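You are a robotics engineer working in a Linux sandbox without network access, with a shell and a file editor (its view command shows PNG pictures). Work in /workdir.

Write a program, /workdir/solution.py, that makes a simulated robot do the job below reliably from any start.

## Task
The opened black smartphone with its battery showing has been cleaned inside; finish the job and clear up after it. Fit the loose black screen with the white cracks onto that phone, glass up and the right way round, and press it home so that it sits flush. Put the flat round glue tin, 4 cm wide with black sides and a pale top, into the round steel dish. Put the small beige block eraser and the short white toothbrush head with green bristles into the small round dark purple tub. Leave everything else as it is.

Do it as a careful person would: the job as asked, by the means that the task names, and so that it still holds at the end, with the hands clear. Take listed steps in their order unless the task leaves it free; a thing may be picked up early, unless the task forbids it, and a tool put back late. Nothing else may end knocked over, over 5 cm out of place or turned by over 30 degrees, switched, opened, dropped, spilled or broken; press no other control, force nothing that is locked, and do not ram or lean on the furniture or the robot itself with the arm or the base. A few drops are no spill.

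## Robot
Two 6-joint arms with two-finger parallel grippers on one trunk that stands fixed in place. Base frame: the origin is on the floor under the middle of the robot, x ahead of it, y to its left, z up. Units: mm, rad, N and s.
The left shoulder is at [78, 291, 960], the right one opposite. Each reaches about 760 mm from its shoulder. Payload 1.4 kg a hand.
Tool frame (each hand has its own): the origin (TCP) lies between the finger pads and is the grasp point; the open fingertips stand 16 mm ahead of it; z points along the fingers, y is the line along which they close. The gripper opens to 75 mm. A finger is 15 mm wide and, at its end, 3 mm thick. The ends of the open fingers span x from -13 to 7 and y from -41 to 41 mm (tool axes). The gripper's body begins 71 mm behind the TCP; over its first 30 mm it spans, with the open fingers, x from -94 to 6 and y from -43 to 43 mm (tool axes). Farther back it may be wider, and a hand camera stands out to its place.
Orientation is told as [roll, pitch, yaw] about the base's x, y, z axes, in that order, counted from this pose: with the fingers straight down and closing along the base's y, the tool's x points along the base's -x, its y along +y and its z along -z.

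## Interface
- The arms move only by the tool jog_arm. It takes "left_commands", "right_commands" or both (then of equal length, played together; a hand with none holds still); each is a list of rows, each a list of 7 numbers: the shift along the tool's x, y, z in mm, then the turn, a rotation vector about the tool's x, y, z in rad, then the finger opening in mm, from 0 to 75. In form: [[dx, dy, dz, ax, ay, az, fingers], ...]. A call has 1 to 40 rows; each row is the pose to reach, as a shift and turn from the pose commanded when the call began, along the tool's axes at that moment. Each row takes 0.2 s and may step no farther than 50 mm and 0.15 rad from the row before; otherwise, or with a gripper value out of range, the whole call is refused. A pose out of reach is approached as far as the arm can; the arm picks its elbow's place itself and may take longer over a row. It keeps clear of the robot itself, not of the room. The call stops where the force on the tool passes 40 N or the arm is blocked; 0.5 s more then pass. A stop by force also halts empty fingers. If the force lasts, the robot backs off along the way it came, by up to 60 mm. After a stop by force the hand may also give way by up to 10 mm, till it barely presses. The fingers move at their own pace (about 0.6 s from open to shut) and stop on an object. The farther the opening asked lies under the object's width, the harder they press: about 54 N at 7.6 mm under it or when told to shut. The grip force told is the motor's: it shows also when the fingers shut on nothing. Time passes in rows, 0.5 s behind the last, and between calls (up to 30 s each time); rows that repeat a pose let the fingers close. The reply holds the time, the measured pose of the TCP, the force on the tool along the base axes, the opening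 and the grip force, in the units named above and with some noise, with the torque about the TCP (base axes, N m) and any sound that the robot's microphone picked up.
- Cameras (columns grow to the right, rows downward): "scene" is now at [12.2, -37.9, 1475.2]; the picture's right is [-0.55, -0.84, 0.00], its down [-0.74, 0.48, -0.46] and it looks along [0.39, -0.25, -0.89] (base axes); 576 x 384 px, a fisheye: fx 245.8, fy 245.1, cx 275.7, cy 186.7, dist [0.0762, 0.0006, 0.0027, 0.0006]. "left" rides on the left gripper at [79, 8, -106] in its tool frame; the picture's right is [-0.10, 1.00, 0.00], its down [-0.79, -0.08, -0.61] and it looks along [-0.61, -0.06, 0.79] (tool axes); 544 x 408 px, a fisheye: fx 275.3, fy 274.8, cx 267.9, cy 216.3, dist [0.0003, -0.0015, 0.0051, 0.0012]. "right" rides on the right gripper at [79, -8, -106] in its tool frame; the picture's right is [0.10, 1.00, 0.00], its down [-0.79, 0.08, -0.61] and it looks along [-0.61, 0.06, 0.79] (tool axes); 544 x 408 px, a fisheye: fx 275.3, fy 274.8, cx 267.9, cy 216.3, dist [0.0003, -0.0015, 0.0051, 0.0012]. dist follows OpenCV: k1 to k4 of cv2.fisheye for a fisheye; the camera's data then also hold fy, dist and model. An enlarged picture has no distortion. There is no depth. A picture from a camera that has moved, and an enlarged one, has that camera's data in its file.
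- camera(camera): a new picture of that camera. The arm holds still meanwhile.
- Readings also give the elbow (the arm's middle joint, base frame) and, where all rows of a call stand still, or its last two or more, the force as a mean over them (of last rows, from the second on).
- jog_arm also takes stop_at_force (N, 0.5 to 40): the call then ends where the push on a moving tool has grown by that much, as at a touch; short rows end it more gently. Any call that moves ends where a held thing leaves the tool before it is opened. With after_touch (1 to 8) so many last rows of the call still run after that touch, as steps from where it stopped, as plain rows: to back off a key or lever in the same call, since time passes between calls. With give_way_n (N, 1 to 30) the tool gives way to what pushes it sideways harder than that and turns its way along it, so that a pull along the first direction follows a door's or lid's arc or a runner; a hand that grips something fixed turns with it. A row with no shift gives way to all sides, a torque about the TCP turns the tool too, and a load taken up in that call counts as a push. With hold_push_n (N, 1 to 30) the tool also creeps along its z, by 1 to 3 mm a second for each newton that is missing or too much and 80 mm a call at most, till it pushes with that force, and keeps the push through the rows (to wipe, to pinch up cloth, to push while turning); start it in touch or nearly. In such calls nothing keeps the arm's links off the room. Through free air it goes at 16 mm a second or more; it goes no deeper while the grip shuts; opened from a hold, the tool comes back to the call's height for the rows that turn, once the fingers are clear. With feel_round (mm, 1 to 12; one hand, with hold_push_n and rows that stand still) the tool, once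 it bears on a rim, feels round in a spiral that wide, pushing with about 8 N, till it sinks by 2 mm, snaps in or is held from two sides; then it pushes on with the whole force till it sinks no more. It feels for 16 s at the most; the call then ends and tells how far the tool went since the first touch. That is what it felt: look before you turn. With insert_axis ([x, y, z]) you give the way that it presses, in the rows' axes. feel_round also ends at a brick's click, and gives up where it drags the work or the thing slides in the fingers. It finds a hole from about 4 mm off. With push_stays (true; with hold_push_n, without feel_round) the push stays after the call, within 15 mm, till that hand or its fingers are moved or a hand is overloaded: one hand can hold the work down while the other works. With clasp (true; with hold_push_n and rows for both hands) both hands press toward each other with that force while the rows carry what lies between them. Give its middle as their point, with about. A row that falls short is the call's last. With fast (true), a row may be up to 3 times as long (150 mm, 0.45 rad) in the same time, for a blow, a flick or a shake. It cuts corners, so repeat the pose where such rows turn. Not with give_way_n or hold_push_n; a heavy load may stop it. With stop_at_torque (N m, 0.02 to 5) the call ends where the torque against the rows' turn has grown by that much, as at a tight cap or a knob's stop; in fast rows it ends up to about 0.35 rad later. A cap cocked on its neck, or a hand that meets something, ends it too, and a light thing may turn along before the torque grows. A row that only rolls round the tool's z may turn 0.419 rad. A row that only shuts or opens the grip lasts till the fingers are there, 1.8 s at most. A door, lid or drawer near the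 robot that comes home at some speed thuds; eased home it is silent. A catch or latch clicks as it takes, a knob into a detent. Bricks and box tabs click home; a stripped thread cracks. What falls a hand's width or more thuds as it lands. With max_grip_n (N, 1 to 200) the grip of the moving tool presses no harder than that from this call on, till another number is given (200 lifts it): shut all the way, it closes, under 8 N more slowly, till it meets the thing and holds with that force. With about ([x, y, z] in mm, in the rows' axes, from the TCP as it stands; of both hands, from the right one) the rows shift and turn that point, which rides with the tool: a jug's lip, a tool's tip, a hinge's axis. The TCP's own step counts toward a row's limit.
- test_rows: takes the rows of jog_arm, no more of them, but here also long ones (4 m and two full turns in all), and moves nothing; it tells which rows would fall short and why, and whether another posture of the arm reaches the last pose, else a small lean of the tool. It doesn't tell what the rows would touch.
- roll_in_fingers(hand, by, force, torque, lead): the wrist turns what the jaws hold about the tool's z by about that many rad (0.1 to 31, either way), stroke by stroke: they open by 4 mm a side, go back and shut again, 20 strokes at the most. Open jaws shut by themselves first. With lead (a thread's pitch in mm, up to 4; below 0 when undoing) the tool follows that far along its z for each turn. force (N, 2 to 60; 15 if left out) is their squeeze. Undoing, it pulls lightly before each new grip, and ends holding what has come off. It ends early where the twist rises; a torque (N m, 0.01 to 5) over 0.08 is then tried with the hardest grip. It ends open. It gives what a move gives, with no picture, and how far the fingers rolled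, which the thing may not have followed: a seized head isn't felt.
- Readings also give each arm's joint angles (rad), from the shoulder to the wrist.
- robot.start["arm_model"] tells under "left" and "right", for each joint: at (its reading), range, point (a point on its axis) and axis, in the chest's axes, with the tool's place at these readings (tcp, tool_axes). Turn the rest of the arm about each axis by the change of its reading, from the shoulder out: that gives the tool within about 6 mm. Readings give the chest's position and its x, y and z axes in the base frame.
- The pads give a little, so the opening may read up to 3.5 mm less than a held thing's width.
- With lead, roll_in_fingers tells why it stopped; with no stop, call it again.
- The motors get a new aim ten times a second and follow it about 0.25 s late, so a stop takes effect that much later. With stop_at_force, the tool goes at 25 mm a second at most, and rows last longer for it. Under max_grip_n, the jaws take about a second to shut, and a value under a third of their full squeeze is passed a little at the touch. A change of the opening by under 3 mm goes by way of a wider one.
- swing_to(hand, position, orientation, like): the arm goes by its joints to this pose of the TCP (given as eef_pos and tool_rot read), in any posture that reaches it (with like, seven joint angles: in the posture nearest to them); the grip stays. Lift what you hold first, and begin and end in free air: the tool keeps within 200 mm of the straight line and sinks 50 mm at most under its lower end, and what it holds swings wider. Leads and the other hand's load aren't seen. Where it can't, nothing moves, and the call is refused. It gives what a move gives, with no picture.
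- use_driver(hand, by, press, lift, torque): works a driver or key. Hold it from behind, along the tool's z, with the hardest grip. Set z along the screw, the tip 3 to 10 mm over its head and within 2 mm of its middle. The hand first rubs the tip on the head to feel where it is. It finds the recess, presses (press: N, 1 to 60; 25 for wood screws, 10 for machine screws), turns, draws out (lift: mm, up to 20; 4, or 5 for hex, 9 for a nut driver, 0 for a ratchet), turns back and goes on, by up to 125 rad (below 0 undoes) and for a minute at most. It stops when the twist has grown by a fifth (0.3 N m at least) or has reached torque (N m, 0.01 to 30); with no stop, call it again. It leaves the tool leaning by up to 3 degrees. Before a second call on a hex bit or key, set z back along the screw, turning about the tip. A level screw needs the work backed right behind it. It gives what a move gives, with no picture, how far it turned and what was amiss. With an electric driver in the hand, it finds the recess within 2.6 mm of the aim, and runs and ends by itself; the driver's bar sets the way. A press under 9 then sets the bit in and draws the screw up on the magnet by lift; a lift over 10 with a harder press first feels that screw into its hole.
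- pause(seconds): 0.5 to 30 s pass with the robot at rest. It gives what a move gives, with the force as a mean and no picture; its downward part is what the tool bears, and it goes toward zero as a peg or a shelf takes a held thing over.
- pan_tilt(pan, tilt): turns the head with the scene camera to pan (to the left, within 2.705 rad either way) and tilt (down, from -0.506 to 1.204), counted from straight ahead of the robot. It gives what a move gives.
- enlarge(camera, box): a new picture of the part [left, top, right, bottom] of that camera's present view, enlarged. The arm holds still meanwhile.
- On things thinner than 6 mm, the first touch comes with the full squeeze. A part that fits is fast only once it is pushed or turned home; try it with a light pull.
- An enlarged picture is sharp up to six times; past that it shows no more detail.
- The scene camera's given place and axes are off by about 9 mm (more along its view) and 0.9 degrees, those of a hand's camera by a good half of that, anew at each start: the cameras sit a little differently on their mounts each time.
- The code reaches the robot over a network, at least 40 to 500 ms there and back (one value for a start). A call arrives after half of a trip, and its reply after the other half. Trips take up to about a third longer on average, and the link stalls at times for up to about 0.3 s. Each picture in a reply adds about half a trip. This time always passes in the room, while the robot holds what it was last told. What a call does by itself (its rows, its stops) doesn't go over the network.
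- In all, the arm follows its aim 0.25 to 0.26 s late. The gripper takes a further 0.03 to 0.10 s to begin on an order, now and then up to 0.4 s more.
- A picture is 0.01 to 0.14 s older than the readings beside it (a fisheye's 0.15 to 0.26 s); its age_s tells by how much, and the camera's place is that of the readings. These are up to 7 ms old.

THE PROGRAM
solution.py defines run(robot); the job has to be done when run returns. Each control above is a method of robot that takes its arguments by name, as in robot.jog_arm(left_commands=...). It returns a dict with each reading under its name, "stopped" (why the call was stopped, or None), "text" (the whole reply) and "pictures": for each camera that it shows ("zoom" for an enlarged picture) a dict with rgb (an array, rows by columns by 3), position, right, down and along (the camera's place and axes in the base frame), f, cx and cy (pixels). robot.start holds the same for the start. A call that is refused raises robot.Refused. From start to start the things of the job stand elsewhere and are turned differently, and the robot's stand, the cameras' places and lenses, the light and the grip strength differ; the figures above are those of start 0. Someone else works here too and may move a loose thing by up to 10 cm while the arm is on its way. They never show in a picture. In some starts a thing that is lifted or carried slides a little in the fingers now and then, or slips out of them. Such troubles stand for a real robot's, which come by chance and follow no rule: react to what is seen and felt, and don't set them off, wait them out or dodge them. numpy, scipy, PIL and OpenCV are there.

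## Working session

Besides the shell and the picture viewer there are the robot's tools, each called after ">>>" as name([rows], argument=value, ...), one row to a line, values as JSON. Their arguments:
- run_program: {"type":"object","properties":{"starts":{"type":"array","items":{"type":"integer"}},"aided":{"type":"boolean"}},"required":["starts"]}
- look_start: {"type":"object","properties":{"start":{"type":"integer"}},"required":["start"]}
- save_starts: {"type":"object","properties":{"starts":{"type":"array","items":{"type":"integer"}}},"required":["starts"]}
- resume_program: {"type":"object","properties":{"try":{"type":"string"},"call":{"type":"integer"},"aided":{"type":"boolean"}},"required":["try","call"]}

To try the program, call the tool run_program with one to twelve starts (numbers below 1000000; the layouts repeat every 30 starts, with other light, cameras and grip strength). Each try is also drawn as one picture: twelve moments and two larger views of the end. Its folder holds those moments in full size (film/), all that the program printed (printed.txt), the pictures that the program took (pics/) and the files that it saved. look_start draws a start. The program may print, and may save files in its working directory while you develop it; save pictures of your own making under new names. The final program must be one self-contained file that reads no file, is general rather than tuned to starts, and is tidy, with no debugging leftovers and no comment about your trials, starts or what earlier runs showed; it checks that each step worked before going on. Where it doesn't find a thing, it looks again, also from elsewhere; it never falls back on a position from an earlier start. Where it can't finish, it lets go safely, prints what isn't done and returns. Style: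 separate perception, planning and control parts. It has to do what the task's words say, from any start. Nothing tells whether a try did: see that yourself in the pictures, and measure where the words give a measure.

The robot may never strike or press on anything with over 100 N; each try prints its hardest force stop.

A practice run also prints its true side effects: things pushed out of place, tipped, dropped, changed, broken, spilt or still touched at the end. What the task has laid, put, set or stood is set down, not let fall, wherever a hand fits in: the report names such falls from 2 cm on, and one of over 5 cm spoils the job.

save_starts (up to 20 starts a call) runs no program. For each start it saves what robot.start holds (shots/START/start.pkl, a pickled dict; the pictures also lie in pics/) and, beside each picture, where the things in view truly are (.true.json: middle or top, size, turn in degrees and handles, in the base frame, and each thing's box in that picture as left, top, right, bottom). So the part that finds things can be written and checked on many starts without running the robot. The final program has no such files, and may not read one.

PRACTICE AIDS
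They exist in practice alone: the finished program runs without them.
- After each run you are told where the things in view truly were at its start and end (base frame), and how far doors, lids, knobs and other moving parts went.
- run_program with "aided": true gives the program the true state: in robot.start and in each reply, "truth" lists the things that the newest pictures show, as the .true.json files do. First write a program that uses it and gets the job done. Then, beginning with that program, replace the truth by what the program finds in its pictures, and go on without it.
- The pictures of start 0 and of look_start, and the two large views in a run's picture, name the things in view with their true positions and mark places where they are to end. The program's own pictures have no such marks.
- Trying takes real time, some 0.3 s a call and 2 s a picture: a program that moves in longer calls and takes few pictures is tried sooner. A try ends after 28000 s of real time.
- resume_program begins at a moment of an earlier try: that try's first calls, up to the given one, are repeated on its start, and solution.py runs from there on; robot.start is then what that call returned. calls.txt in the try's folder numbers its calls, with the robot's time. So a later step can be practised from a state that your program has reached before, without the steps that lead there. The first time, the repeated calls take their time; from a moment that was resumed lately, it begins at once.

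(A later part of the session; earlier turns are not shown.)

>>> run_program(starts=[2,3,6,7,9,10,11,12,13,14,15,28], aided=true)

```text
start 2: the program crashed; ended at 210 s after 119 calls; force stops 1, the hardest at 40 N; side effects: none; picture: runs/023_start2/film.png
truly, at the start (base frame, mm): cracked phone middle [409.0, -44.0, 766.0], turned -93.0 degrees; UV glue tin middle [415.0, 95.0, 768.0], turned -90.0 degrees; screw dish top [608.0, 35.0, 784.0], turned -90.0 degrees; rubber eraser middle [531.0, -55.0, 773.0], turned -90.0 degrees; screw tub middle [339.0, 86.0, 780.0], turned -176.0 degrees; toothbrush head middle [473.0, 94.0, 769.0], turned -43.0 degrees; tape wad middle [341.0, 292.0, 761.0], turned -90.0 degrees; backlight panel middle [426.0, 225.0, 761.0], turned -177.0 degrees; cracked screen middle [333.0, -40.0, 765.0], turned -92.0 degrees; charging port flex middle [484.0, 116.0, 766.0], turned -118.0 degrees; steel spatula middle [358.0, -204.0, 765.0], turned 54.0 degrees; phone battery middle [408.0, -54.0, 766.0], turned -93.0 degrees; laminator power switch middle [297.0, 425.0, 809.0], turned to -12.0 degrees (shut -12.0, open 12.0); black tweezers arm middle [396.0, -199.0, 767.0], turned to 3.0 degrees (shut 3.0, open 0.0); black tweezers middle [403.0, -195.0, 764.0], turned 29.0 degrees; glue syringe plunger middle [417.0, -208.0, 766.0], slid to 0.0 (shut 0.0, open 19.0)
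truly, at the end (base frame, mm): cracked phone middle [410.0, -44.0, 766.0], turned -93.0 degrees; UV glue tin middle [595.0, 44.0, 790.0], turned -109.0 degrees; screw dish top [608.0, 35.0, 784.0], turned -90.0 degrees; rubber eraser middle [521.0, -36.0, 771.0], turned -86.0 degrees; screw tub middle [339.0, 86.0, 780.0], turned -176.0 degrees; toothbrush head middle [473.0, 94.0, 769.0], turned -43.0 degrees; eject pin middle [504.0, -48.0, 763.0], turned 100.0 degrees; moisture tab middle [521.0, -41.0, 763.0], turned -102.0 degrees; liner strip middle [518.0, -65.0, 763.0], turned -90.0 degrees; plastic pry disc middle [520.0, -21.0, 767.0], turned -89.0 degrees; plastic disc middle [491.0, -30.0, 763.0], turned -90.0 degrees; thermal pad middle [529.0, -78.0, 768.0], turned -90.0 degrees; memory card middle [511.0, -84.0, 763.0], turned -90.0 degrees; port bracket middle [553.0, -54.0, 768.0], turned -92.0 degrees; glue tab middle [521.0, -88.0, 763.0], turned -90.0 degrees; antenna flex middle [540.0, -81.0, 763.0], turned -90.0 degrees
truly, parts that move: laminator power switch turns from -12 (shut) to 12 (open) degrees: -12 at the start, -12 to -12 on the way, -12 at the end; black tweezers arm turns from 3 (shut) to 0 (open) degrees: 3 at the start, 3 to 3 on the way, 3 at the end; glue syringe plunger slides from 0 (shut) to 19 (open) mm: 0 at the start, 0 to 0 on the way, 0 at the end; flux syringe plunger slides from 0 (shut) to 19 (open) mm: 0 at the start, 0 to 0 on the way, 0 at the end; laminator lid turns from 0 (shut) to 100 (open) degrees: -0 at the start, -0 to -0 on the way, -0 at the end; laminator start button slides from 0 (shut) to 2 (open) mm: -0 at the start, -0 to -0 on the way, -0 at the end; steel tweezers arm turns from 3 (shut) to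 0 (open) degrees: 3 at the start, 3 to 3 on the way, 3 at the end; spray pump slides from 0 (shut) to 6 (open) mm: -0 at the start, -0 to -0 on the way, -0 at the end
Starting over: the tub has moved
Traceback (most recent call last):
  File "solution.py", line 1530, in run
    try: _run(robot)
         ~~~~^^^^^^^
  File "solution.py", line 1487, in run
    undone += [f"the {item.name} is not in the {item.holder}" for item in ITEMS if not job.stow(item)]
                                                                                       ~~~~~~~~^^^^^^
  File "solution.py", line 1479, in stow
    self.attempt(self.hands[plan.side], Stowing(self.hands[plan.side], item, plan, self.survey, obstacles))
    ~~~~~~~~~~~~^^^^^^^^^^^^^^^^^^^^^^^^^^^^^^^^^^^^^^^^^^^^^^^^^^^^^^^^^^^^^^^^^^^^^^^^^^^^^^^^^^^^^^^^^^^
  File "solution.py", line 1452, in attempt
    hand.withdraw()
    ~~~~~~~~~~~~~^^
  File "solution.py", line 1134, in withdraw
    self.park()
    ~~~~~~~~~^^
  File "solution.py", line 1121, in park
    self.swing(np.r_[self.joints()[0], self.PARKED[1:]], self.PARKED)
    ~~~~~~~~~~^^^^^^^^^^^^^^^^^^^^^^^^^^^^^^^^^^^^^^^^^^^^^^^^^^^^^^^
  File "solution.py", line 1113, in swing
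    self._follow(path)
    ~~~~~~~~~~~~^^^^^^
  File "solution.py", line 1047, in _follow
    self._play(self._in_rows(commands) + commands[-1:] * rest)
    ~~~~~~~~~~^^^^^^^^^^^^^^^^^^^^^^^^^^^^^^^^^^^^^^^^^^^^^^^^
  File "solution.py", line 1038, in _play
    raise Halted(str(self.reply["stopped"]))
<run_path>.Halted: stopped in row 3 (right hand): the force on the tool passed its limit at 40 N (the readings are from after the stop); the commanded pose is now the measured one

start 3: the program ran to its end; ended at 308 s after 161 calls; force stops 0; side effects: none; picture: runs/023_start3/film.png
truly, at the start (base frame, mm): cracked phone middle [459.0, -44.0, 766.0], turned -93.0 degrees; UV glue tin middle [465.0, 95.0, 768.0], turned -90.0 degrees; screw dish top [658.0, 35.0, 784.0], turned -90.0 degrees; rubber eraser middle [581.0, -55.0, 773.0], turned -90.0 degrees; screw tub middle [384.0, 88.0, 781.0], turned -78.0 degrees; toothbrush head middle [523.0, 94.0, 769.0], turned -43.0 degrees; tape wad middle [391.0, 292.0, 761.0], turned -90.0 degrees; abrasive pad middle [408.0, -363.0, 767.0], turned -91.0 degrees; data plug middle [391.0, -331.0, 768.0], turned 165.0 degrees; backlight panel middle [476.0, 225.0, 761.0], turned -177.0 degrees; cracked screen middle [383.0, -40.0, 765.0], turned -92.0 degrees; charging port flex middle [534.0, 116.0, 766.0], turned -118.0 degrees; laminator power switch middle [347.0, 425.0, 809.0], turned to -12.0 degrees (shut -12.0, open 12.0); back film middle [469.0, -346.0, 766.0], turned -90.0 degrees; flux syringe plunger middle [437.0, -290.0, 766.0], slid to 0.0 (shut 0.0, open 19.0); steel tweezers arm middle [463.0, -308.0, 767.0], turned to 3.0 degrees (shut 3.0, open 0.0)
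truly, at the end (base frame, mm): cracked phone middle [461.0, -44.0, 766.0], turned -93.0 degrees; UV glue tin middle [645.0, 23.0, 790.0], turned -106.0 degrees; screw dish top [658.0, 35.0, 784.0], turned -90.0 degrees; rubber eraser middle [380.0, 83.0, 773.0], turned -61.0 degrees; screw tub middle [383.0, 88.0, 781.0], turned -78.0 degrees; toothbrush head middle [378.0, 90.0, 791.0], turned -11.0 degrees; laminator lid middle [486.0, 452.0, 861.0], turned to -0.0 degrees (shut 0.0, open 100.0); data plug middle [391.0, -331.0, 768.0], turned 165.0 degrees; glue crumb middle [397.0, -269.0, 764.0], turned -90.0 degrees; abrasive pad middle [408.0, -363.0, 767.0], turned -91.0 degrees; tape wad middle [391.0, 292.0, 761.0], turned -90.0 degrees; contact strip middle [388.0, 279.0, 760.0], turned -90.0 degrees; flux syringe plunger middle [437.0, -290.0, 766.0], slid to 0.0 (shut 0.0, open 19.0); contact strip middle [394.0, 277.0, 760.0], turned -90.0 degrees; steel spatula middle [408.0, -204.0, 765.0], turned 54.0 degrees; steel tweezers arm middle [463.0, -308.0, 767.0], turned to 3.0 degrees (shut 3.0, open 0.0)
truly, parts that move: laminator power switch turns from -12 (shut) to 12 (open) degrees: -12 at the start, -12 to -12 on the way, -12 at the end; flux syringe plunger slides from 0 (shut) to 19 (open) mm: 0 at the start, 0 to 0 on the way, 0 at the end; steel tweezers arm turns from 3 (shut) to 0 (open) degrees: 3 at the start, 3 to 3 on the way, 3 at the end; black tweezers arm turns from 3 (shut) to 0 (open) degrees: 3 at the start, 3 to 3 on the way, 3 at the end; laminator lid turns from 0 (shut) to 100 (open) degrees: -0 at the start, -0 to -0 on the way, -0 at the end; laminator start button slides from 0 (shut) to 2 (open) mm: -0 at the start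, -0 to -0 on the way, -0 at the end
The job is done.

start 6: the program ran to its end; ended at 330 s after 182 calls; force stops 0; side effects: none; picture: runs/023_start6/film.png
truly, at the start (base frame, mm): cracked phone middle [459.0, -44.0, 766.0], turned -93.0 degrees; UV glue tin middle [465.0, 95.0, 768.0], turned -90.0 degrees; screw dish top [658.0, 35.0, 784.0], turned -90.0 degrees; rubber eraser middle [581.0, -55.0, 773.0], turned -90.0 degrees; screw tub middle [397.0, 84.0, 779.0], turned 178.0 degrees; toothbrush head middle [523.0, 94.0, 769.0], turned -43.0 degrees; cracked screen middle [383.0, -40.0, 765.0], turned -92.0 degrees; steel spatula middle [408.0, -204.0, 765.0], turned 54.0 degrees; black tweezers arm middle [446.0, -199.0, 767.0], turned to 3.0 degrees (shut 3.0, open 0.0); black tweezers middle [453.0, -195.0, 764.0], turned 29.0 degrees; phone battery middle [458.0, -54.0, 766.0], turned -93.0 degrees; glue crumb middle [397.0, -269.0, 764.0], turned -90.0 degrees; glue syringe plunger middle [467.0, -208.0, 766.0], slid to 0.0 (shut 0.0, open 19.0); tape wad middle [391.0, 292.0, 761.0], turned -90.0 degrees; glue syringe middle [499.0, -189.0, 766.0], turned -150.0 degrees; backlight panel middle [476.0, 225.0, 761.0], turned -177.0 degrees
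truly, at the end (base frame, mm): cracked phone middle [460.0, -44.0, 766.0], turned -93.0 degrees; UV glue tin middle [645.0, 37.0, 790.0], turned -19.0 degrees; screw dish top [658.0, 35.0, 784.0], turned -90.0 degrees; rubber eraser middle [394.0, 80.0, 771.0], turned -70.0 degrees; screw tub middle [397.0, 84.0, 779.0], turned 178.0 degrees; toothbrush head middle [395.0, 88.0, 782.0], turned -47.0 degrees; laminator lid middle [486.0, 452.0, 861.0], turned to -0.0 degrees (shut 0.0, open 100.0); data plug middle [391.0, -331.0, 768.0], turned 165.0 degrees; tape wad middle [391.0, 292.0, 761.0], turned -90.0 degrees; contact strip middle [388.0, 279.0, 760.0], turned -90.0 degrees; contact strip middle [394.0, 277.0, 760.0], turned -90.0 degrees; glue crumb middle [397.0, -269.0, 764.0], turned -90.0 degrees; abrasive pad middle [408.0, -363.0, 767.0], turned -91.0 degrees; flux syringe plunger middle [437.0, -290.0, 766.0], slid to 0.0 (shut 0.0, open 19.0); steel spatula middle [408.0, -204.0, 765.0], turned 54.0 degrees; vacuum laminator middle [485.0, 452.0, 806.0], turned -90.0 degrees
truly, parts that move: black tweezers arm turns from 3 (shut) to 0 (open) degrees: 3 at the start, 3 to 3 on the way, 3 at the end; glue syringe plunger slides from 0 (shut) to 19 (open) mm: 0 at the start, 0 to 0 on the way, 0 at the end; flux syringe plunger slides from 0 (shut) to 19 (open) mm: 0 at the start, 0 to 0 on the way, 0 at the end; laminator power switch turns from -12 (shut) to 12 (open) degrees: -12 at the start, -12 to -12 on the way, -12 at the end; laminator lid turns from 0 (shut) to 100 (open) degrees: -0 at the start, -0 to -0 on the way, -0 at the end; laminator start button slides from 0 (shut) to 2 (open) mm: -0 at the start, -0 to -0 on the way, -0 at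 the end; steel tweezers arm turns from 3 (shut) to 0 (open) degrees: 3 at the start, 3 to 3 on the way, 3 at the end
Starting over: the tub has moved
The job is done.

start 7: the program ran to its end; ended at 320 s after 151 calls; force stops 0; side effects: none; picture: runs/023_start7/film.png
truly, at the start (base frame, mm): cracked phone middle [459.0, -94.0, 766.0], turned -93.0 degrees; UV glue tin middle [458.0, 25.0, 768.0], turned 180.0 degrees; screw dish top [658.0, -15.0, 784.0], turned -90.0 degrees; rubber eraser middle [581.0, -105.0, 773.0], turned -90.0 degrees; screw tub middle [390.0, 49.0, 780.0], turned -90.0 degrees; toothbrush head middle [523.0, 44.0, 769.0], turned -43.0 degrees; cracked screen middle [383.0, -90.0, 765.0], turned -92.0 degrees; tape wad middle [391.0, 242.0, 761.0], turned -90.0 degrees; steel spatula middle [408.0, -254.0, 765.0], turned 54.0 degrees; phone battery middle [458.0, -104.0, 766.0], turned -93.0 degrees; black tweezers arm middle [446.0, -249.0, 767.0], turned to 3.0 degrees (shut 3.0, open 0.0); backlight panel middle [476.0, 175.0, 761.0], turned -177.0 degrees; black tweezers middle [453.0, -245.0, 764.0], turned 29.0 degrees; glue crumb middle [397.0, -319.0, 764.0], turned -90.0 degrees; glue syringe plunger middle [467.0, -258.0, 766.0], slid to 0.0 (shut 0.0, open 19.0); laminator power switch middle [347.0, 375.0, 809.0], turned to -12.0 degrees (shut -12.0, open 12.0)
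truly, at the end (base frame, mm): cracked phone middle [459.0, -94.0, 766.0], turned -93.0 degrees; UV glue tin middle [651.0, -16.0, 790.0], turned 91.0 degrees; screw dish top [658.0, -15.0, 784.0], turned -90.0 degrees; rubber eraser middle [384.0, 44.0, 773.0], turned -42.0 degrees; screw tub middle [390.0, 49.0, 780.0], turned -90.0 degrees; toothbrush head middle [385.0, 60.0, 787.0], turned 3.0 degrees; laminator lid middle [486.0, 402.0, 861.0], turned to -0.0 degrees (shut 0.0, open 100.0); glue crumb middle [397.0, -319.0, 764.0], turned -90.0 degrees; data plug middle [391.0, -381.0, 768.0], turned 165.0 degrees; vacuum laminator middle [485.0, 402.0, 806.0], turned -90.0 degrees; steel spatula middle [408.0, -254.0, 765.0], turned 54.0 degrees; tape wad middle [391.0, 242.0, 761.0], turned -90.0 degrees; contact strip middle [388.0, 229.0, 760.0], turned -90.0 degrees; contact strip middle [394.0, 227.0, 760.0], turned -90.0 degrees; flux syringe plunger middle [437.0, -340.0, 766.0], slid to 0.0 (shut 0.0, open 19.0); abrasive pad middle [408.0, -413.0, 767.0], turned -91.0 degrees
truly, parts that move: black tweezers arm turns from 3 (shut) to 0 (open) degrees: 3 at the start, 3 to 3 on the way, 3 at the end; glue syringe plunger slides from 0 (shut) to 19 (open) mm: 0 at the start, 0 to 0 on the way, 0 at the end; laminator power switch turns from -12 (shut) to 12 (open) degrees: -12 at the start, -12 to -12 on the way, -12 at the end; flux syringe plunger slides from 0 (shut) to 19 (open) mm: 0 at the start, 0 to 0 on the way, 0 at the end; laminator lid turns from 0 (shut) to 100 (open) degrees: -0 at the start, -0 to -0 on the way, -0 at the end; laminator start button slides from 0 (shut) to 2 (open) mm: -0 at the start, -0 to -0 on the way, -0 at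 the end
The job is done.

start 9: the program ran to its end; ended at 360 s after 170 calls; force stops 0; side effects: none; picture: runs/023_start9/film.png
truly, at the start (base frame, mm): cracked phone middle [409.0, -44.0, 766.0], turned -93.0 degrees; UV glue tin middle [415.0, 95.0, 768.0], turned -90.0 degrees; screw dish top [608.0, 35.0, 784.0], turned -90.0 degrees; rubber eraser middle [531.0, -55.0, 773.0], turned -90.0 degrees; screw tub middle [331.0, 94.0, 781.0], turned -109.0 degrees; toothbrush head middle [473.0, 94.0, 769.0], turned -43.0 degrees; cracked screen middle [333.0, -40.0, 765.0], turned -92.0 degrees; steel spatula middle [358.0, -204.0, 765.0], turned 54.0 degrees; black tweezers arm middle [396.0, -199.0, 767.0], turned to 3.0 degrees (shut 3.0, open 0.0); black tweezers middle [403.0, -195.0, 764.0], turned 29.0 degrees; phone battery middle [408.0, -54.0, 766.0], turned -93.0 degrees; glue syringe plunger middle [417.0, -208.0, 766.0], slid to 0.0 (shut 0.0, open 19.0); glue syringe middle [449.0, -189.0, 766.0], turned -150.0 degrees; glue crumb middle [347.0, -269.0, 764.0], turned -90.0 degrees; backlight panel middle [426.0, 225.0, 761.0], turned -177.0 degrees; charging port flex middle [484.0, 116.0, 766.0], turned -118.0 degrees
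truly, at the end (base frame, mm): cracked phone middle [410.0, -44.0, 766.0], turned -93.0 degrees; UV glue tin middle [593.0, 42.0, 790.0], turned -120.0 degrees; screw dish top [608.0, 35.0, 784.0], turned -90.0 degrees; rubber eraser middle [333.0, 96.0, 773.0], turned -72.0 degrees; screw tub middle [331.0, 94.0, 781.0], turned -109.0 degrees; toothbrush head middle [414.0, 61.0, 769.0], turned -19.0 degrees; laminator lid middle [436.0, 452.0, 861.0], turned to -0.0 degrees (shut 0.0, open 100.0); data plug middle [341.0, -331.0, 768.0], turned 165.0 degrees; glue crumb middle [347.0, -269.0, 764.0], turned -90.0 degrees; tape wad middle [341.0, 292.0, 761.0], turned -90.0 degrees; abrasive pad middle [358.0, -363.0, 767.0], turned -91.0 degrees; contact strip middle [338.0, 279.0, 760.0], turned -90.0 degrees; contact strip middle [344.0, 277.0, 760.0], turned -90.0 degrees; flux syringe plunger middle [387.0, -290.0, 766.0], slid to 0.0 (shut 0.0, open 19.0); spray pump middle [635.0, 277.0, 924.0], slid to -0.0 (shut 0.0, open 6.0); vacuum laminator middle [435.0, 452.0, 806.0], turned -90.0 degrees
truly, parts that move: black tweezers arm turns from 3 (shut) to 0 (open) degrees: 3 at the start, 3 to 3 on the way, 3 at the end; glue syringe plunger slides from 0 (shut) to 19 (open) mm: 0 at the start, 0 to 0 on the way, 0 at the end; flux syringe plunger slides from 0 (shut) to 19 (open) mm: 0 at the start, 0 to 0 on the way, 0 at the end; laminator lid turns from 0 (shut) to 100 (open) degrees: -0 at the start, -0 to -0 on the way, -0 at the end; laminator power switch turns from -12 (shut) to 12 (open) degrees: -12 at the start, -12 to -12 on the way, -12 at the end; laminator start button slides from 0 (shut) to 2 (open) mm: -0 at the start, -0 to -0 on the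 way, -0 at the end; spray pump slides from 0 (shut) to 6 (open) mm: -0 at the start, -0 to -0 on the way, -0 at the end; steel tweezers arm turns from 3 (shut) to 0 (open) degrees: 3 at the start, 3 to 3 on the way, 3 at the end
Starting over: the brush has moved
Starting over: the fingers missed the brush
Starting over: the tub has moved
Not done: the screen is not pressed home on the phone; the brush is not in the tub

start 10: the program ran to its end; ended at 339 s after 162 calls; force stops 0; side effects: chip white was pushed out of place; picture: runs/023_start10/film.png
truly, at the start (base frame, mm): cracked phone middle [459.0, -94.0, 766.0], turned -93.0 degrees; UV glue tin middle [465.0, 45.0, 768.0], turned -90.0 degrees; screw dish top [658.0, -15.0, 784.0], turned -90.0 degrees; rubber eraser middle [581.0, -105.0, 773.0], turned -90.0 degrees; screw tub middle [380.0, 44.0, 781.0], turned -8.0 degrees; toothbrush head middle [523.0, 44.0, 769.0], turned -43.0 degrees; cracked screen middle [383.0, -90.0, 765.0], turned -92.0 degrees; tape wad middle [391.0, 242.0, 761.0], turned -90.0 degrees; steel spatula middle [408.0, -254.0, 765.0], turned 54.0 degrees; phone battery middle [458.0, -104.0, 766.0], turned -93.0 degrees; black tweezers arm middle [446.0, -249.0, 767.0], turned to 3.0 degrees (shut 3.0, open 0.0); backlight panel middle [476.0, 175.0, 761.0], turned -177.0 degrees; black tweezers middle [453.0, -245.0, 764.0], turned 29.0 degrees; glue crumb middle [397.0, -319.0, 764.0], turned -90.0 degrees; glue syringe plunger middle [467.0, -258.0, 766.0], slid to 0.0 (shut 0.0, open 19.0); laminator power switch middle [347.0, 375.0, 809.0], turned to -12.0 degrees (shut -12.0, open 12.0)
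truly, at the end (base frame, mm): cracked phone middle [460.0, -94.0, 766.0], turned -93.0 degrees; UV glue tin middle [494.0, 17.0, 768.0], turned -90.0 degrees; screw dish top [658.0, -15.0, 784.0], turned -90.0 degrees; rubber eraser middle [381.0, 46.0, 773.0], turned -53.0 degrees; screw tub middle [380.0, 44.0, 781.0], turned -7.0 degrees; toothbrush head middle [376.0, 50.0, 784.0], turned -51.0 degrees; laminator lid middle [486.0, 402.0, 861.0], turned to -0.0 degrees (shut 0.0, open 100.0); tape wad middle [391.0, 242.0, 761.0], turned -90.0 degrees; vacuum laminator middle [485.0, 402.0, 806.0], turned -90.0 degrees; contact strip middle [388.0, 229.0, 760.0], turned -90.0 degrees; contact strip middle [394.0, 227.0, 760.0], turned -90.0 degrees; glue crumb middle [397.0, -319.0, 764.0], turned -90.0 degrees; data plug middle [391.0, -381.0, 768.0], turned 165.0 degrees; steel spatula middle [408.0, -254.0, 765.0], turned 54.0 degrees; flux syringe plunger middle [437.0, -340.0, 766.0], slid to 0.0 (shut 0.0, open 19.0); abrasive pad middle [408.0, -413.0, 767.0], turned -91.0 degrees
truly, parts that move: black tweezers arm turns from 3 (shut) to 0 (open) degrees: 3 at the start, 3 to 3 on the way, 3 at the end; glue syringe plunger slides from 0 (shut) to 19 (open) mm: 0 at the start, 0 to 0 on the way, 0 at the end; laminator power switch turns from -12 (shut) to 12 (open) degrees: -12 at the start, -12 to -12 on the way, -12 at the end; flux syringe plunger slides from 0 (shut) to 19 (open) mm: 0 at the start, 0 to 0 on the way, 0 at the end; laminator lid turns from 0 (shut) to 100 (open) degrees: -0 at the start, -0 to -0 on the way, -0 at the end; laminator start button slides from 0 (shut) to 2 (open) mm: -0 at the start, -0 to -0 on the way, -0 at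 the end
Starting over: stopped in row 12 (right hand): the held thing left the tool; the commanded pose is now the measured one
Starting over: the tin has moved
Starting over: the dish is not where it was
Starting over: the dish is not where it was
Not done: the screen is not pressed home on the phone; the tin is not in the dish

start 11: the program ran to its end; ended at 441 s after 201 calls; force stops 0; side effects: none; picture: runs/023_start11/film.png
truly, at the start (base frame, mm): cracked phone middle [459.0, -44.0, 766.0], turned -93.0 degrees; UV glue tin middle [465.0, 95.0, 768.0], turned -90.0 degrees; screw dish top [658.0, 35.0, 784.0], turned -90.0 degrees; rubber eraser middle [581.0, -55.0, 773.0], turned -90.0 degrees; screw tub middle [387.0, 94.0, 781.0], turned -91.0 degrees; toothbrush head middle [523.0, 94.0, 769.0], turned -43.0 degrees; cracked screen middle [383.0, -40.0, 765.0], turned -92.0 degrees; steel spatula middle [408.0, -204.0, 765.0], turned 54.0 degrees; phone battery middle [458.0, -54.0, 766.0], turned -93.0 degrees; black tweezers arm middle [446.0, -199.0, 767.0], turned to 3.0 degrees (shut 3.0, open 0.0); black tweezers middle [453.0, -195.0, 764.0], turned 29.0 degrees; tape wad middle [391.0, 292.0, 761.0], turned -90.0 degrees; glue syringe middle [499.0, -189.0, 766.0], turned -150.0 degrees; backlight panel middle [476.0, 225.0, 761.0], turned -177.0 degrees; flux syringe plunger middle [437.0, -290.0, 766.0], slid to 0.0 (shut 0.0, open 19.0); charging port flex middle [534.0, 116.0, 766.0], turned -118.0 degrees
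truly, at the end (base frame, mm): cracked phone middle [462.0, -44.0, 766.0], turned -93.0 degrees; UV glue tin middle [460.0, 66.0, 768.0], turned -91.0 degrees; screw dish top [658.0, 35.0, 784.0], turned -90.0 degrees; rubber eraser middle [386.0, 95.0, 773.0], turned -64.0 degrees; screw tub middle [387.0, 94.0, 781.0], turned -91.0 degrees; toothbrush head middle [386.0, 94.0, 786.0], turned -30.0 degrees; data plug middle [391.0, -330.0, 768.0], turned 165.0 degrees; laminator lid middle [486.0, 452.0, 861.0], turned to -0.0 degrees (shut 0.0, open 100.0); glue crumb middle [397.0, -269.0, 764.0], turned -90.0 degrees; abrasive pad middle [408.0, -363.0, 767.0], turned -91.0 degrees; flux syringe plunger middle [437.0, -290.0, 766.0], slid to 0.0 (shut 0.0, open 19.0); steel spatula middle [408.0, -204.0, 765.0], turned 54.0 degrees; steel tweezers arm middle [463.0, -308.0, 767.0], turned to 3.0 degrees (shut 3.0, open 0.0); steel tweezers middle [469.0, -306.0, 764.0], turned 16.0 degrees; flux syringe middle [474.0, -279.0, 766.0], turned -164.0 degrees; black tweezers arm middle [446.0, -199.0, 767.0], turned to 3.0 degrees (shut 3.0, open 0.0)
truly, parts that move: black tweezers arm turns from 3 (shut) to 0 (open) degrees: 3 at the start, 3 to 3 on the way, 3 at the end; flux syringe plunger slides from 0 (shut) to 19 (open) mm: 0 at the start, 0 to 0 on the way, 0 at the end; laminator power switch turns from -12 (shut) to 12 (open) degrees: -12 at the start, -12 to -12 on the way, -12 at the end; laminator lid turns from 0 (shut) to 100 (open) degrees: -0 at the start, -0 to -0 on the way, -0 at the end; laminator start button slides from 0 (shut) to 2 (open) mm: -0 at the start, -0 to -0 on the way, -0 at the end; steel tweezers arm turns from 3 (shut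) to 0 (open) degrees: 3 at the start, 3 to 3 on the way, 3 at the end
Starting over: the fingers missed the screen
Starting over: the tin has moved
Starting over: the tin is not where it was
Starting over: the dish is not where it was
Not done: the screen is not pressed home on the phone; the tin is not in the dish

start 12: the program ran to its end; ended at 385 s after 175 calls; force stops 0; side effects: none; picture: runs/023_start12/film.png
truly, at the start (base frame, mm): cracked phone middle [459.0, -44.0, 766.0], turned -93.0 degrees; UV glue tin middle [465.0, 95.0, 768.0], turned -90.0 degrees; screw dish top [658.0, 35.0, 784.0], turned -90.0 degrees; rubber eraser middle [581.0, -55.0, 773.0], turned -90.0 degrees; screw tub middle [385.0, 93.0, 781.0], turned 167.0 degrees; toothbrush head middle [523.0, 94.0, 769.0], turned -43.0 degrees; cracked screen middle [383.0, -40.0, 765.0], turned -92.0 degrees; steel spatula middle [408.0, -204.0, 765.0], turned 54.0 degrees; phone battery middle [458.0, -54.0, 766.0], turned -93.0 degrees; black tweezers arm middle [446.0, -199.0, 767.0], turned to 3.0 degrees (shut 3.0, open 0.0); black tweezers middle [453.0, -195.0, 764.0], turned 29.0 degrees; glue syringe plunger middle [467.0, -208.0, 766.0], slid to 0.0 (shut 0.0, open 19.0); glue crumb middle [397.0, -269.0, 764.0], turned -90.0 degrees; tape wad middle [391.0, 292.0, 761.0], turned -90.0 degrees; glue syringe middle [499.0, -189.0, 766.0], turned -150.0 degrees; backlight panel middle [476.0, 225.0, 761.0], turned -177.0 degrees
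truly, at the end (base frame, mm): cracked phone middle [460.0, -44.0, 766.0], turned -93.0 degrees; UV glue tin middle [647.0, 29.0, 790.0], turned -104.0 degrees; screw dish top [658.0, 35.0, 784.0], turned -90.0 degrees; rubber eraser middle [581.0, -55.0, 773.0], turned -90.0 degrees; screw tub middle [385.0, 93.0, 781.0], turned 167.0 degrees; toothbrush head middle [381.0, 97.0, 790.0], turned -37.0 degrees; laminator lid middle [486.0, 452.0, 861.0], turned to -0.0 degrees (shut 0.0, open 100.0); data plug middle [391.0, -331.0, 768.0], turned 165.0 degrees; glue crumb middle [397.0, -269.0, 764.0], turned -90.0 degrees; tape wad middle [391.0, 292.0, 761.0], turned -90.0 degrees; contact strip middle [388.0, 279.0, 760.0], turned -90.0 degrees; contact strip middle [394.0, 277.0, 760.0], turned -90.0 degrees; abrasive pad middle [408.0, -363.0, 767.0], turned -91.0 degrees; flux syringe plunger middle [437.0, -290.0, 766.0], slid to 0.0 (shut 0.0, open 19.0); steel spatula middle [408.0, -204.0, 765.0], turned 54.0 degrees; steel tweezers arm middle [463.0, -308.0, 767.0], turned to 3.0 degrees (shut 3.0, open 0.0)
truly, parts that move: black tweezers arm turns from 3 (shut) to 0 (open) degrees: 3 at the start, 3 to 3 on the way, 3 at the end; glue syringe plunger slides from 0 (shut) to 19 (open) mm: 0 at the start, 0 to 0 on the way, 0 at the end; flux syringe plunger slides from 0 (shut) to 19 (open) mm: 0 at the start, 0 to 0 on the way, 0 at the end; laminator power switch turns from -12 (shut) to 12 (open) degrees: -12 at the start, -12 to -12 on the way, -12 at the end; laminator lid turns from 0 (shut) to 100 (open) degrees: -0 at the start, -0 to -0 on the way, -0 at the end; laminator start button slides from 0 (shut) to 2 (open) mm: -0 at the start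, -0 to -0 on the way, -0 at the end; steel tweezers arm turns from 3 (shut) to 0 (open) degrees: 3 at the start, 3 to 3 on the way, 3 at the end
Starting over: stopped in row 10 (right hand): the held thing left the tool; the commanded pose is now the measured one
Starting over: the eraser is not where it was
Starting over: the eraser is not where it was
Starting over: the eraser is not where it was
Not done: the eraser is not in the tub

start 13: the program ran to its end; ended at 380 s after 196 calls; force stops 0; side effects: none; picture: runs/023_start13/film.png
truly, at the start (base frame, mm): cracked phone middle [459.0, -94.0, 766.0], turned -93.0 degrees; UV glue tin middle [460.0, 32.0, 768.0], turned 8.0 degrees; screw dish top [658.0, -15.0, 784.0], turned -90.0 degrees; rubber eraser middle [581.0, -105.0, 773.0], turned -90.0 degrees; screw tub middle [390.0, 49.0, 780.0], turned -90.0 degrees; toothbrush head middle [523.0, 44.0, 769.0], turned -43.0 degrees; cracked screen middle [383.0, -90.0, 765.0], turned -92.0 degrees; tape wad middle [391.0, 242.0, 761.0], turned -90.0 degrees; phone battery middle [458.0, -104.0, 766.0], turned -93.0 degrees; steel spatula middle [408.0, -254.0, 765.0], turned 54.0 degrees; black tweezers arm middle [446.0, -249.0, 767.0], turned to 3.0 degrees (shut 3.0, open 0.0); backlight panel middle [476.0, 175.0, 761.0], turned -177.0 degrees; black tweezers middle [453.0, -245.0, 764.0], turned 29.0 degrees; laminator power switch middle [347.0, 375.0, 809.0], turned to -12.0 degrees (shut -12.0, open 12.0); glue syringe plunger middle [467.0, -258.0, 766.0], slid to 0.0 (shut 0.0, open 19.0); glue crumb middle [397.0, -319.0, 764.0], turned -90.0 degrees
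truly, at the end (base frame, mm): cracked phone middle [459.0, -94.0, 766.0], turned -93.0 degrees; UV glue tin middle [465.0, 29.0, 768.0], turned 9.0 degrees; screw dish top [658.0, -15.0, 784.0], turned -90.0 degrees; rubber eraser middle [371.0, 47.0, 773.0], turned -37.0 degrees; screw tub middle [384.0, 58.0, 781.0], turned -89.0 degrees; toothbrush head middle [380.0, 59.0, 789.0], turned -18.0 degrees; laminator lid middle [486.0, 402.0, 861.0], turned to -0.0 degrees (shut 0.0, open 100.0); vacuum laminator middle [485.0, 402.0, 806.0], turned -90.0 degrees; glue crumb middle [397.0, -319.0, 764.0], turned -90.0 degrees; tape wad middle [391.0, 242.0, 761.0], turned -90.0 degrees; data plug middle [391.0, -381.0, 768.0], turned 165.0 degrees; steel spatula middle [408.0, -254.0, 765.0], turned 54.0 degrees; contact strip middle [388.0, 229.0, 760.0], turned -90.0 degrees; contact strip middle [394.0, 227.0, 760.0], turned -90.0 degrees
truly, parts that move: black tweezers arm turns from 3 (shut) to 0 (open) degrees: 3 at the start, 3 to 3 on the way, 3 at the end; laminator power switch turns from -12 (shut) to 12 (open) degrees: -12 at the start, -12 to -12 on the way, -12 at the end; glue syringe plunger slides from 0 (shut) to 19 (open) mm: 0 at the start, 0 to 0 on the way, 0 at the end; flux syringe plunger slides from 0 (shut) to 19 (open) mm: 0 at the start, 0 to 0 on the way, 0 at the end; laminator lid turns from 0 (shut) to 100 (open) degrees: -0 at the start, -0 to -0 on the way, -0 at the end; laminator start button slides from 0 (shut) to 2 (open) mm: -0 at the start, -0 to -0 on the way, -0 at the end
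Starting over: the dish is not where it was
Starting over: the dish is not where it was
Starting over: out of reach
Not done: the tin is not in the dish

start 14: the program ran to its end; ended at 319 s after 164 calls; force stops 0; side effects: none; picture: runs/023_start14/film.png
truly, at the start (base frame, mm): cracked phone middle [459.0, -44.0, 766.0], turned -93.0 degrees; UV glue tin middle [465.0, 95.0, 768.0], turned -90.0 degrees; screw dish top [658.0, 35.0, 784.0], turned -90.0 degrees; rubber eraser middle [581.0, -55.0, 773.0], turned -90.0 degrees; screw tub middle [392.0, 87.0, 780.0], turned 85.0 degrees; toothbrush head middle [523.0, 94.0, 769.0], turned -43.0 degrees; data plug middle [391.0, -330.0, 768.0], turned 165.0 degrees; abrasive pad middle [408.0, -363.0, 767.0], turned -91.0 degrees; tape wad middle [391.0, 292.0, 761.0], turned -90.0 degrees; glue crumb middle [397.0, -269.0, 764.0], turned -90.0 degrees; flux syringe plunger middle [437.0, -290.0, 766.0], slid to 0.0 (shut 0.0, open 19.0); backlight panel middle [476.0, 225.0, 761.0], turned -177.0 degrees; steel tweezers arm middle [463.0, -308.0, 767.0], turned to 3.0 degrees (shut 3.0, open 0.0); steel tweezers middle [469.0, -306.0, 764.0], turned 16.0 degrees; back film middle [469.0, -346.0, 766.0], turned -90.0 degrees; flux syringe middle [474.0, -279.0, 766.0], turned -164.0 degrees
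truly, at the end (base frame, mm): cracked phone middle [460.0, -44.0, 766.0], turned -93.0 degrees; UV glue tin middle [645.0, 28.0, 790.0], turned -97.0 degrees; screw dish top [658.0, 35.0, 784.0], turned -90.0 degrees; rubber eraser middle [389.0, 81.0, 772.0], turned -61.0 degrees; screw tub middle [392.0, 87.0, 780.0], turned 85.0 degrees; toothbrush head middle [395.0, 96.0, 784.0], turned -41.0 degrees; laminator lid middle [486.0, 452.0, 861.0], turned to -0.0 degrees (shut 0.0, open 100.0); data plug middle [391.0, -330.0, 768.0], turned 165.0 degrees; glue crumb middle [397.0, -269.0, 764.0], turned -90.0 degrees; tape wad middle [391.0, 292.0, 761.0], turned -90.0 degrees; contact strip middle [388.0, 279.0, 760.0], turned -90.0 degrees; contact strip middle [393.0, 277.0, 760.0], turned -90.0 degrees; abrasive pad middle [408.0, -363.0, 767.0], turned -91.0 degrees; flux syringe plunger middle [437.0, -290.0, 766.0], slid to 0.0 (shut 0.0, open 19.0); steel spatula middle [408.0, -204.0, 765.0], turned 54.0 degrees; steel tweezers arm middle [463.0, -308.0, 767.0], turned to 3.0 degrees (shut 3.0, open 0.0)
truly, parts that move: flux syringe plunger slides from 0 (shut) to 19 (open) mm: 0 at the start, 0 to 0 on the way, 0 at the end; steel tweezers arm turns from 3 (shut) to 0 (open) degrees: 3 at the start, 3 to 3 on the way, 3 at the end; black tweezers arm turns from 3 (shut) to 0 (open) degrees: 3 at the start, 3 to 3 on the way, 3 at the end; laminator power switch turns from -12 (shut) to 12 (open) degrees: -12 at the start, -12 to -12 on the way, -12 at the end; laminator lid turns from 0 (shut) to 100 (open) degrees: -0 at the start, -0 to -0 on the way, -0 at the end; laminator start button slides from 0 (shut) to 2 (open) mm: -0 at the start, -0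 to -0 on the way, -0 at the end
Starting over: stopped in row 10 (left hand): the held thing left the tool; the commanded pose is now the measured one
Not done: the screen is not pressed home on the phone

start 15: the program ran to its end; ended at 274 s after 155 calls; force stops 0; side effects: none; picture: runs/023_start15/film.png
truly, at the start (base frame, mm): cracked phone middle [459.0, 6.0, 766.0], turned -93.0 degrees; UV glue tin middle [458.0, 146.0, 768.0], turned -3.0 degrees; screw dish top [658.0, 85.0, 784.0], turned -90.0 degrees; rubber eraser middle [581.0, -5.0, 773.0], turned -90.0 degrees; screw tub middle [390.0, 149.0, 780.0], turned -90.0 degrees; toothbrush head middle [523.0, 144.0, 769.0], turned -43.0 degrees; cracked screen middle [383.0, 10.0, 765.0], turned -92.0 degrees; steel spatula middle [408.0, -154.0, 765.0], turned 54.0 degrees; black tweezers arm middle [446.0, -149.0, 767.0], turned to 3.0 degrees (shut 3.0, open 0.0); glue crumb middle [397.0, -219.0, 764.0], turned -90.0 degrees; black tweezers middle [453.0, -145.0, 764.0], turned 29.0 degrees; phone battery middle [458.0, -4.0, 766.0], turned -93.0 degrees; flux syringe plunger middle [437.0, -240.0, 766.0], slid to 0.0 (shut 0.0, open 19.0); glue syringe middle [499.0, -139.0, 766.0], turned -150.0 degrees; data plug middle [391.0, -281.0, 768.0], turned 165.0 degrees; tape wad middle [391.0, 342.0, 761.0], turned -90.0 degrees
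truly, at the end (base frame, mm): cracked phone middle [460.0, 6.0, 766.0], turned -93.0 degrees; UV glue tin middle [645.0, 92.0, 790.0], turned -12.0 degrees; screw dish top [658.0, 85.0, 784.0], turned -90.0 degrees; rubber eraser middle [395.0, 148.0, 773.0], turned -109.0 degrees; screw tub middle [392.0, 148.0, 780.0], turned -88.0 degrees; toothbrush head middle [391.0, 149.0, 783.0], turned -33.0 degrees; laminator lid middle [486.0, 502.0, 861.0], turned to -0.0 degrees (shut 0.0, open 100.0); data plug middle [391.0, -281.0, 768.0], turned 165.0 degrees; contact strip middle [388.0, 329.0, 760.0], turned -90.0 degrees; contact strip middle [394.0, 327.0, 760.0], turned -90.0 degrees; tape wad middle [391.0, 342.0, 761.0], turned -90.0 degrees; abrasive pad middle [408.0, -313.0, 767.0], turned -91.0 degrees; glue crumb middle [397.0, -219.0, 764.0], turned -90.0 degrees; flux syringe plunger middle [437.0, -240.0, 766.0], slid to 0.0 (shut 0.0, open 19.0); film tab middle [447.0, 236.0, 760.0], turned -90.0 degrees; steel tweezers arm middle [463.0, -258.0, 767.0], turned to 3.0 degrees (shut 3.0, open 0.0)
truly, parts that move: black tweezers arm turns from 3 (shut) to 0 (open) degrees: 3 at the start, 3 to 3 on the way, 3 at the end; flux syringe plunger slides from 0 (shut) to 19 (open) mm: 0 at the start, 0 to 0 on the way, 0 at the end; laminator power switch turns from -12 (shut) to 12 (open) degrees: -12 at the start, -12 to -12 on the way, -12 at the end; laminator lid turns from 0 (shut) to 100 (open) degrees: -0 at the start, -0 to -0 on the way, -0 at the end; laminator start button slides from 0 (shut) to 2 (open) mm: -0 at the start, -0 to -0 on the way, -0 at the end; steel tweezers arm turns from 3 (shut) to 0 (open) degrees: 3 at the start,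 3 to 3 on the way, 3 at the end
The job is done.

start 28: the program ran to its end; ended at 262 s after 145 calls; force stops 0; side effects: none; picture: runs/023_start28/film.png
truly, at the start (base frame, mm): cracked phone middle [409.0, 6.0, 766.0], turned -93.0 degrees; UV glue tin middle [415.0, 145.0, 768.0], turned -90.0 degrees; screw dish top [608.0, 85.0, 784.0], turned -90.0 degrees; rubber eraser middle [531.0, -5.0, 773.0], turned -90.0 degrees; screw tub middle [340.0, 149.0, 780.0], turned -90.0 degrees; toothbrush head middle [473.0, 144.0, 769.0], turned -43.0 degrees; cracked screen middle [333.0, 10.0, 765.0], turned -92.0 degrees; steel spatula middle [358.0, -154.0, 765.0], turned 54.0 degrees; black tweezers arm middle [396.0, -149.0, 767.0], turned to 3.0 degrees (shut 3.0, open 0.0); black tweezers middle [403.0, -145.0, 764.0], turned 29.0 degrees; phone battery middle [408.0, -4.0, 766.0], turned -93.0 degrees; glue crumb middle [347.0, -219.0, 764.0], turned -90.0 degrees; glue syringe plunger middle [417.0, -157.0, 766.0], slid to 0.0 (shut 0.0, open 19.0); backlight panel middle [426.0, 275.0, 761.0], turned -177.0 degrees; tape wad middle [341.0, 342.0, 761.0], turned -90.0 degrees; glue syringe middle [449.0, -139.0, 766.0], turned -150.0 degrees
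truly, at the end (base frame, mm): cracked phone middle [410.0, 6.0, 766.0], turned -93.0 degrees; UV glue tin middle [595.0, 93.0, 790.0], turned -144.0 degrees; screw dish top [608.0, 85.0, 784.0], turned -90.0 degrees; rubber eraser middle [339.0, 147.0, 773.0], turned -61.0 degrees; screw tub middle [340.0, 149.0, 780.0], turned -90.0 degrees; toothbrush head middle [338.0, 150.0, 783.0], turned -36.0 degrees; laminator lid middle [436.0, 502.0, 861.0], turned to -0.0 degrees (shut 0.0, open 100.0); data plug middle [341.0, -280.0, 768.0], turned 165.0 degrees; contact strip middle [338.0, 329.0, 760.0], turned -90.0 degrees; contact strip middle [343.0, 327.0, 760.0], turned -90.0 degrees; tape wad middle [341.0, 342.0, 761.0], turned -90.0 degrees; abrasive pad middle [358.0, -313.0, 767.0], turned -91.0 degrees; spray pump middle [635.0, 327.0, 924.0], slid to -0.0 (shut 0.0, open 6.0); glue crumb middle [347.0, -219.0, 764.0], turned -90.0 degrees; flux syringe plunger middle [387.0, -240.0, 766.0], slid to 0.0 (shut 0.0, open 19.0); film tab middle [397.0, 236.0, 760.0], turned -90.0 degrees
truly, parts that move: black tweezers arm turns from 3 (shut) to 0 (open) degrees: 3 at the start, 3 to 3 on the way, 3 at the end; glue syringe plunger slides from 0 (shut) to 19 (open) mm: 0 at the start, 0 to 0 on the way, 0 at the end; flux syringe plunger slides from 0 (shut) to 19 (open) mm: 0 at the start, 0 to 0 on the way, 0 at the end; laminator lid turns from 0 (shut) to 100 (open) degrees: -0 at the start, -0 to -0 on the way, -0 at the end; laminator power switch turns from -12 (shut) to 12 (open) degrees: -12 at the start, -12 to -12 on the way, -12 at the end; spray pump slides from 0 (shut) to 6 (open) mm: -0 at the start, -0 to -0 on the way, -0 at the end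; laminator start button slides from 0 (shut) to 2 (open) mm: -0 at the start, -0 to -0 on the way, -0 at the end; steel tweezers arm turns from 3 (shut) to 0 (open) degrees: 3 at the start, 3 to 3 on the way, 3 at the end
Not done: the screen is not pressed home on the phone
```

```bash
cd /workdir
for s in 2 3 6 7 9 10 11 12 13 14 15 28; do echo "== $s"; awk '/PLAN tin/{exit} {print}' runs/023_start$s/say.txt | grep -E "PLAN|on mat|width|^down|^pressed|HALT|snap|^held" | sed -e 's/phone=([^)]*)//' -e 's/stopped in row//' | cut -c1-125; done
```

```text
== 2
PLAN screen right 0.0
on mat [0.3 0.9 3.7]  screen=([333, -40, 765], -92, 1, [763, 767])
width 69.4  screen=([333, -39, 765], -92, 2, [763, 767])
held [  0.5   0.1 -12.7   0.1  -0.1  -0. ]  screen=([332, -40, 779], -92, 2, [777, 781])
down [ 1.2 -1.   3.8 -0.3 -0.4  0.3]  screen=([408, -42, 775], -93, 2, [772, 779])
pressed 0 [-1.4 -2.   5.1] [-1.7, -1.3, 2.5]  screen=([408, -42, 771], -93, 1, [768, 773])
pressed 0 [-2.2 -1.9  5.6] [2.9, 3.0, 5.6]  screen=([408, -42, 771], -93, 1, [768, 773])
== 3
PLAN screen right 0.0
on mat [1.2 0.3 3.4]  screen=([383, -40, 765], -92, 1, [763, 767])
width 69.2  screen=([383, -40, 765], -92, 1, [763, 767])
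held [  1.1  -0.1 -12.    0.2   0.3  -0.1]  screen=([382, -41, 779], -92, 2, [776, 782])
down [ 0.8 -1.4  4.1 -0.2 -0.4  0. ]  screen=([461, -42, 776], -93, 1, [773, 779])
!! 111.8 None ['heard: snap']
pressed 1 [ 0.6 -0.8  4.8] [4.2, 3.7, 2.4]  screen=([461, -44, 771], -93, 0, [770, 772])
== 6
PLAN screen right 0.0
on mat [-0.5  0.6  3.1]  screen=([383, -40, 765], -92, 1, [763, 767])
width 69.3  screen=([383, -40, 765], -92, 1, [763, 767])
held [ -0.9  -0.  -12.5   0.5   0.5  -0. ]  screen=([381, -42, 780], -92, 2, [777, 783])
down [-0.6  0.1  0.6 -0.5 -0.2 -0. ]  screen=([458, -44, 771], -93, 0, [769, 772])
!! 106.7 None ['heard: snap']
pressed 1 [-0.1 -1.5  3.6] [-5.1, -3.0, 2.7]  screen=([460, -44, 771], -93, 0, [770, 772])
== 7
PLAN screen right 0.0
on mat [0.9 2.  3.7]  screen=([383, -90, 765], -92, 1, [763, 767])
width 69.3  screen=([382, -90, 765], -92, 2, [763, 767])
held [  0.7  -0.  -12.7   0.   -0.3   0.2]  screen=([380, -92, 779], -92, 2, [776, 782])
down [-0.1 -0.1  2.3 -0.1  0.1 -0. ]  screen=([458, -92, 771], -93, 0, [769, 772])
!! 124.5 None ['heard: snap']
pressed 1 [ 0.5 -3.4  1.6] [2.7, 0.3, 4.5]  screen=([459, -94, 771], -93, 0, [770, 772])
== 9
PLAN screen right 0.0
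on mat [0.6 0.7 3.7]  screen=([333, -40, 765], -92, 1, [763, 767])
width 69.4  screen=([333, -40, 765], -92, 2, [763, 767])
held [  0.2  -0.1 -12.3   0.5   0.1   0. ]  screen=([333, -41, 780], -92, 2, [777, 782])
down [-0.   0.4  0.8 -0.2 -0.1  0. ]  screen=([408, -42, 771], -93, 1, [769, 773])
pressed 0 [ 0.1 -0.1  3.8] [-2.6, -2.1, 3.0]  screen=([408, -42, 771], -93, 1, [768, 773])
pressed 0 [-0.1 -0.4  4.4] [0.1, 0.9, 5.7]  screen=([408, -42, 771], -93, 1, [768, 773])
== 10
PLAN screen right 0.0
on mat [0.3 1.  3.2]  screen=([383, -90, 765], -92, 1, [763, 767])
width 69.3  screen=([383, -90, 765], -92, 1, [763, 767])
held [  0.4   0.  -12.4   0.2   0.2   0.1]  screen=([382, -91, 779], -92, 2, [776, 782])
HALTED  12 (right hand): the held thing left the tool; the commanded pose is now the measured one
== 11
PLAN screen right 0.0
on mat [-1.9  0.3 -2.5]  screen=([383, -40, 765], -92, 1, [763, 767])
width 54.8  screen=([383, -40, 765], -92, 1, [763, 767])
HALTED the fingers missed the screen
PLAN screen right 0.0
on mat [-0.4 -0.2  3.3]  screen=([380, -40, 765], -91, 2, [763, 767])
width 69.2  screen=([382, -39, 765], -91, 1, [763, 767])
held [  0.7   0.2 -13.    0.1   0.1   0.3]  screen=([379, -41, 778], -91, 2, [775, 780])
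down [-0.5  1.1  0.4 -0.1 -0.1 -0. ]  screen=([451, -41, 777], -93, 1, [774, 780])
pressed 0 [-0.6 -0.4  7.6] [-3.7, -2.8, 0.9]  screen=([451, -41, 771], -93, 0, [770, 772])
pressed 0 [ 0.3 -0.5  9.6] [1.8, 1.4, 3.5]  screen=([451, -41, 771], -93, 0, [770, 772])
== 12
PLAN screen right 0.0
on mat [0.8 1.4 2.7]  screen=([383, -40, 765], -92, 1, [763, 767])
width 69.2  screen=([383, -40, 765], -92, 1, [763, 767])
held [  0.9   0.  -11.4   0.1   0.8   0.1]  screen=([383, -41, 781], -92, 2, [778, 784])
down [ 1.4 -1.8  4.4 -0.3 -0.2 -0. ]  screen=([460, -43, 774], -93, 2, [771, 778])
!! 115.7 None ['heard: snap']
pressed 1 [0.1 0.  3.8] [0.7, 0.7, 3.1]  screen=([460, -44, 771], -93, 0, [770, 772])
== 13
PLAN screen right 0.0
on mat [0.9 1.  3.9]  screen=([383, -90, 765], -92, 1, [763, 767])
width 69.2  screen=([383, -90, 765], -92, 2, [763, 767])
held [  0.6  -0.1 -13.1   0.6  -0.5  -0. ]  screen=([383, -89, 784], -92, 1, [782, 786])
down [-0.2  0.1 -0.3 -0.3 -0.2  0.1]  screen=([458, -93, 773], -93, 0, [771, 774])
!! 103.9 None ['heard: snap']
pressed 1 [ 2.6 -0.9  5.3] [-5.8, -3.4, 2.7]  screen=([459, -94, 771], -93, 0, [770, 772])
== 14
PLAN screen right 0.0
on mat [1.  1.4 3.3]  screen=([383, -40, 765], -92, 1, [763, 767])
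width 69.1  screen=([383, -39, 765], -92, 2, [763, 767])
held [  1.2   0.  -12.7   0.2   0.    0. ]  screen=([381, -41, 779], -92, 2, [777, 781])
down [-0.4 -0.  -0.8  0.  -0.1 -0.1]  screen=([458, -43, 772], -93, 2, [769, 775])
pressed 0 [1.2 1.8 5.8] [-4.0, -1.8, 2.0]  screen=([457, -43, 771], -93, 0, [769, 772])
pressed 0 [1.6 0.6 6.2] [4.1, 3.2, 6.1]  screen=([458, -43, 771], -93, 0, [769, 772])
== 15
PLAN screen right 0.2
on mat [2.4 1.1 2.5]  screen=([383, 10, 765], -92, 1, [763, 767])
width 69.2  screen=([382, 10, 765], -92, 1, [763, 767])
held [ -4.2   0.  -13.4  -0.1  11.5   0.2]  screen=([381, 9, 779], -92, 2, [777, 782])
down [-0.   0.4  1.  -0.1 -0.1  0. ]  screen=([459, 6, 772], -93, 1, [770, 774])
!! 104.2 None ['heard: snap']
pressed 1 [ 0.9 -0.3  3.6] [1.7, 0.4, 4.0]  screen=([460, 6, 771], -93, 0, [770, 772])
== 28
PLAN screen left 0.0
on mat [ 0.6 -2.4  2.8]  screen=([333, 10, 765], -92, 1, [763, 767])
width 69.3  screen=([333, 10, 765], -92, 1, [763, 767])
held [  0.2   0.2 -13.3   0.1  -0.3  -0. ]  screen=([331, 13, 778], -92, 2, [775, 781])
down [-0.9 -1.4 -1.3 -0.1  0.2  0.1]  screen=([404, 7, 772], -93, 2, [769, 774])
pressed 0 [-0.   0.4  4.6] [-0.6, 1.0, 3.2]  screen=([403, 7, 771], -92, 0, [769, 772])
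pressed 0 [-0.7  0.3  5.1] [1.3, -2.3, 6.2]  screen=([403, 7, 771], -92, 0, [769, 772])
```

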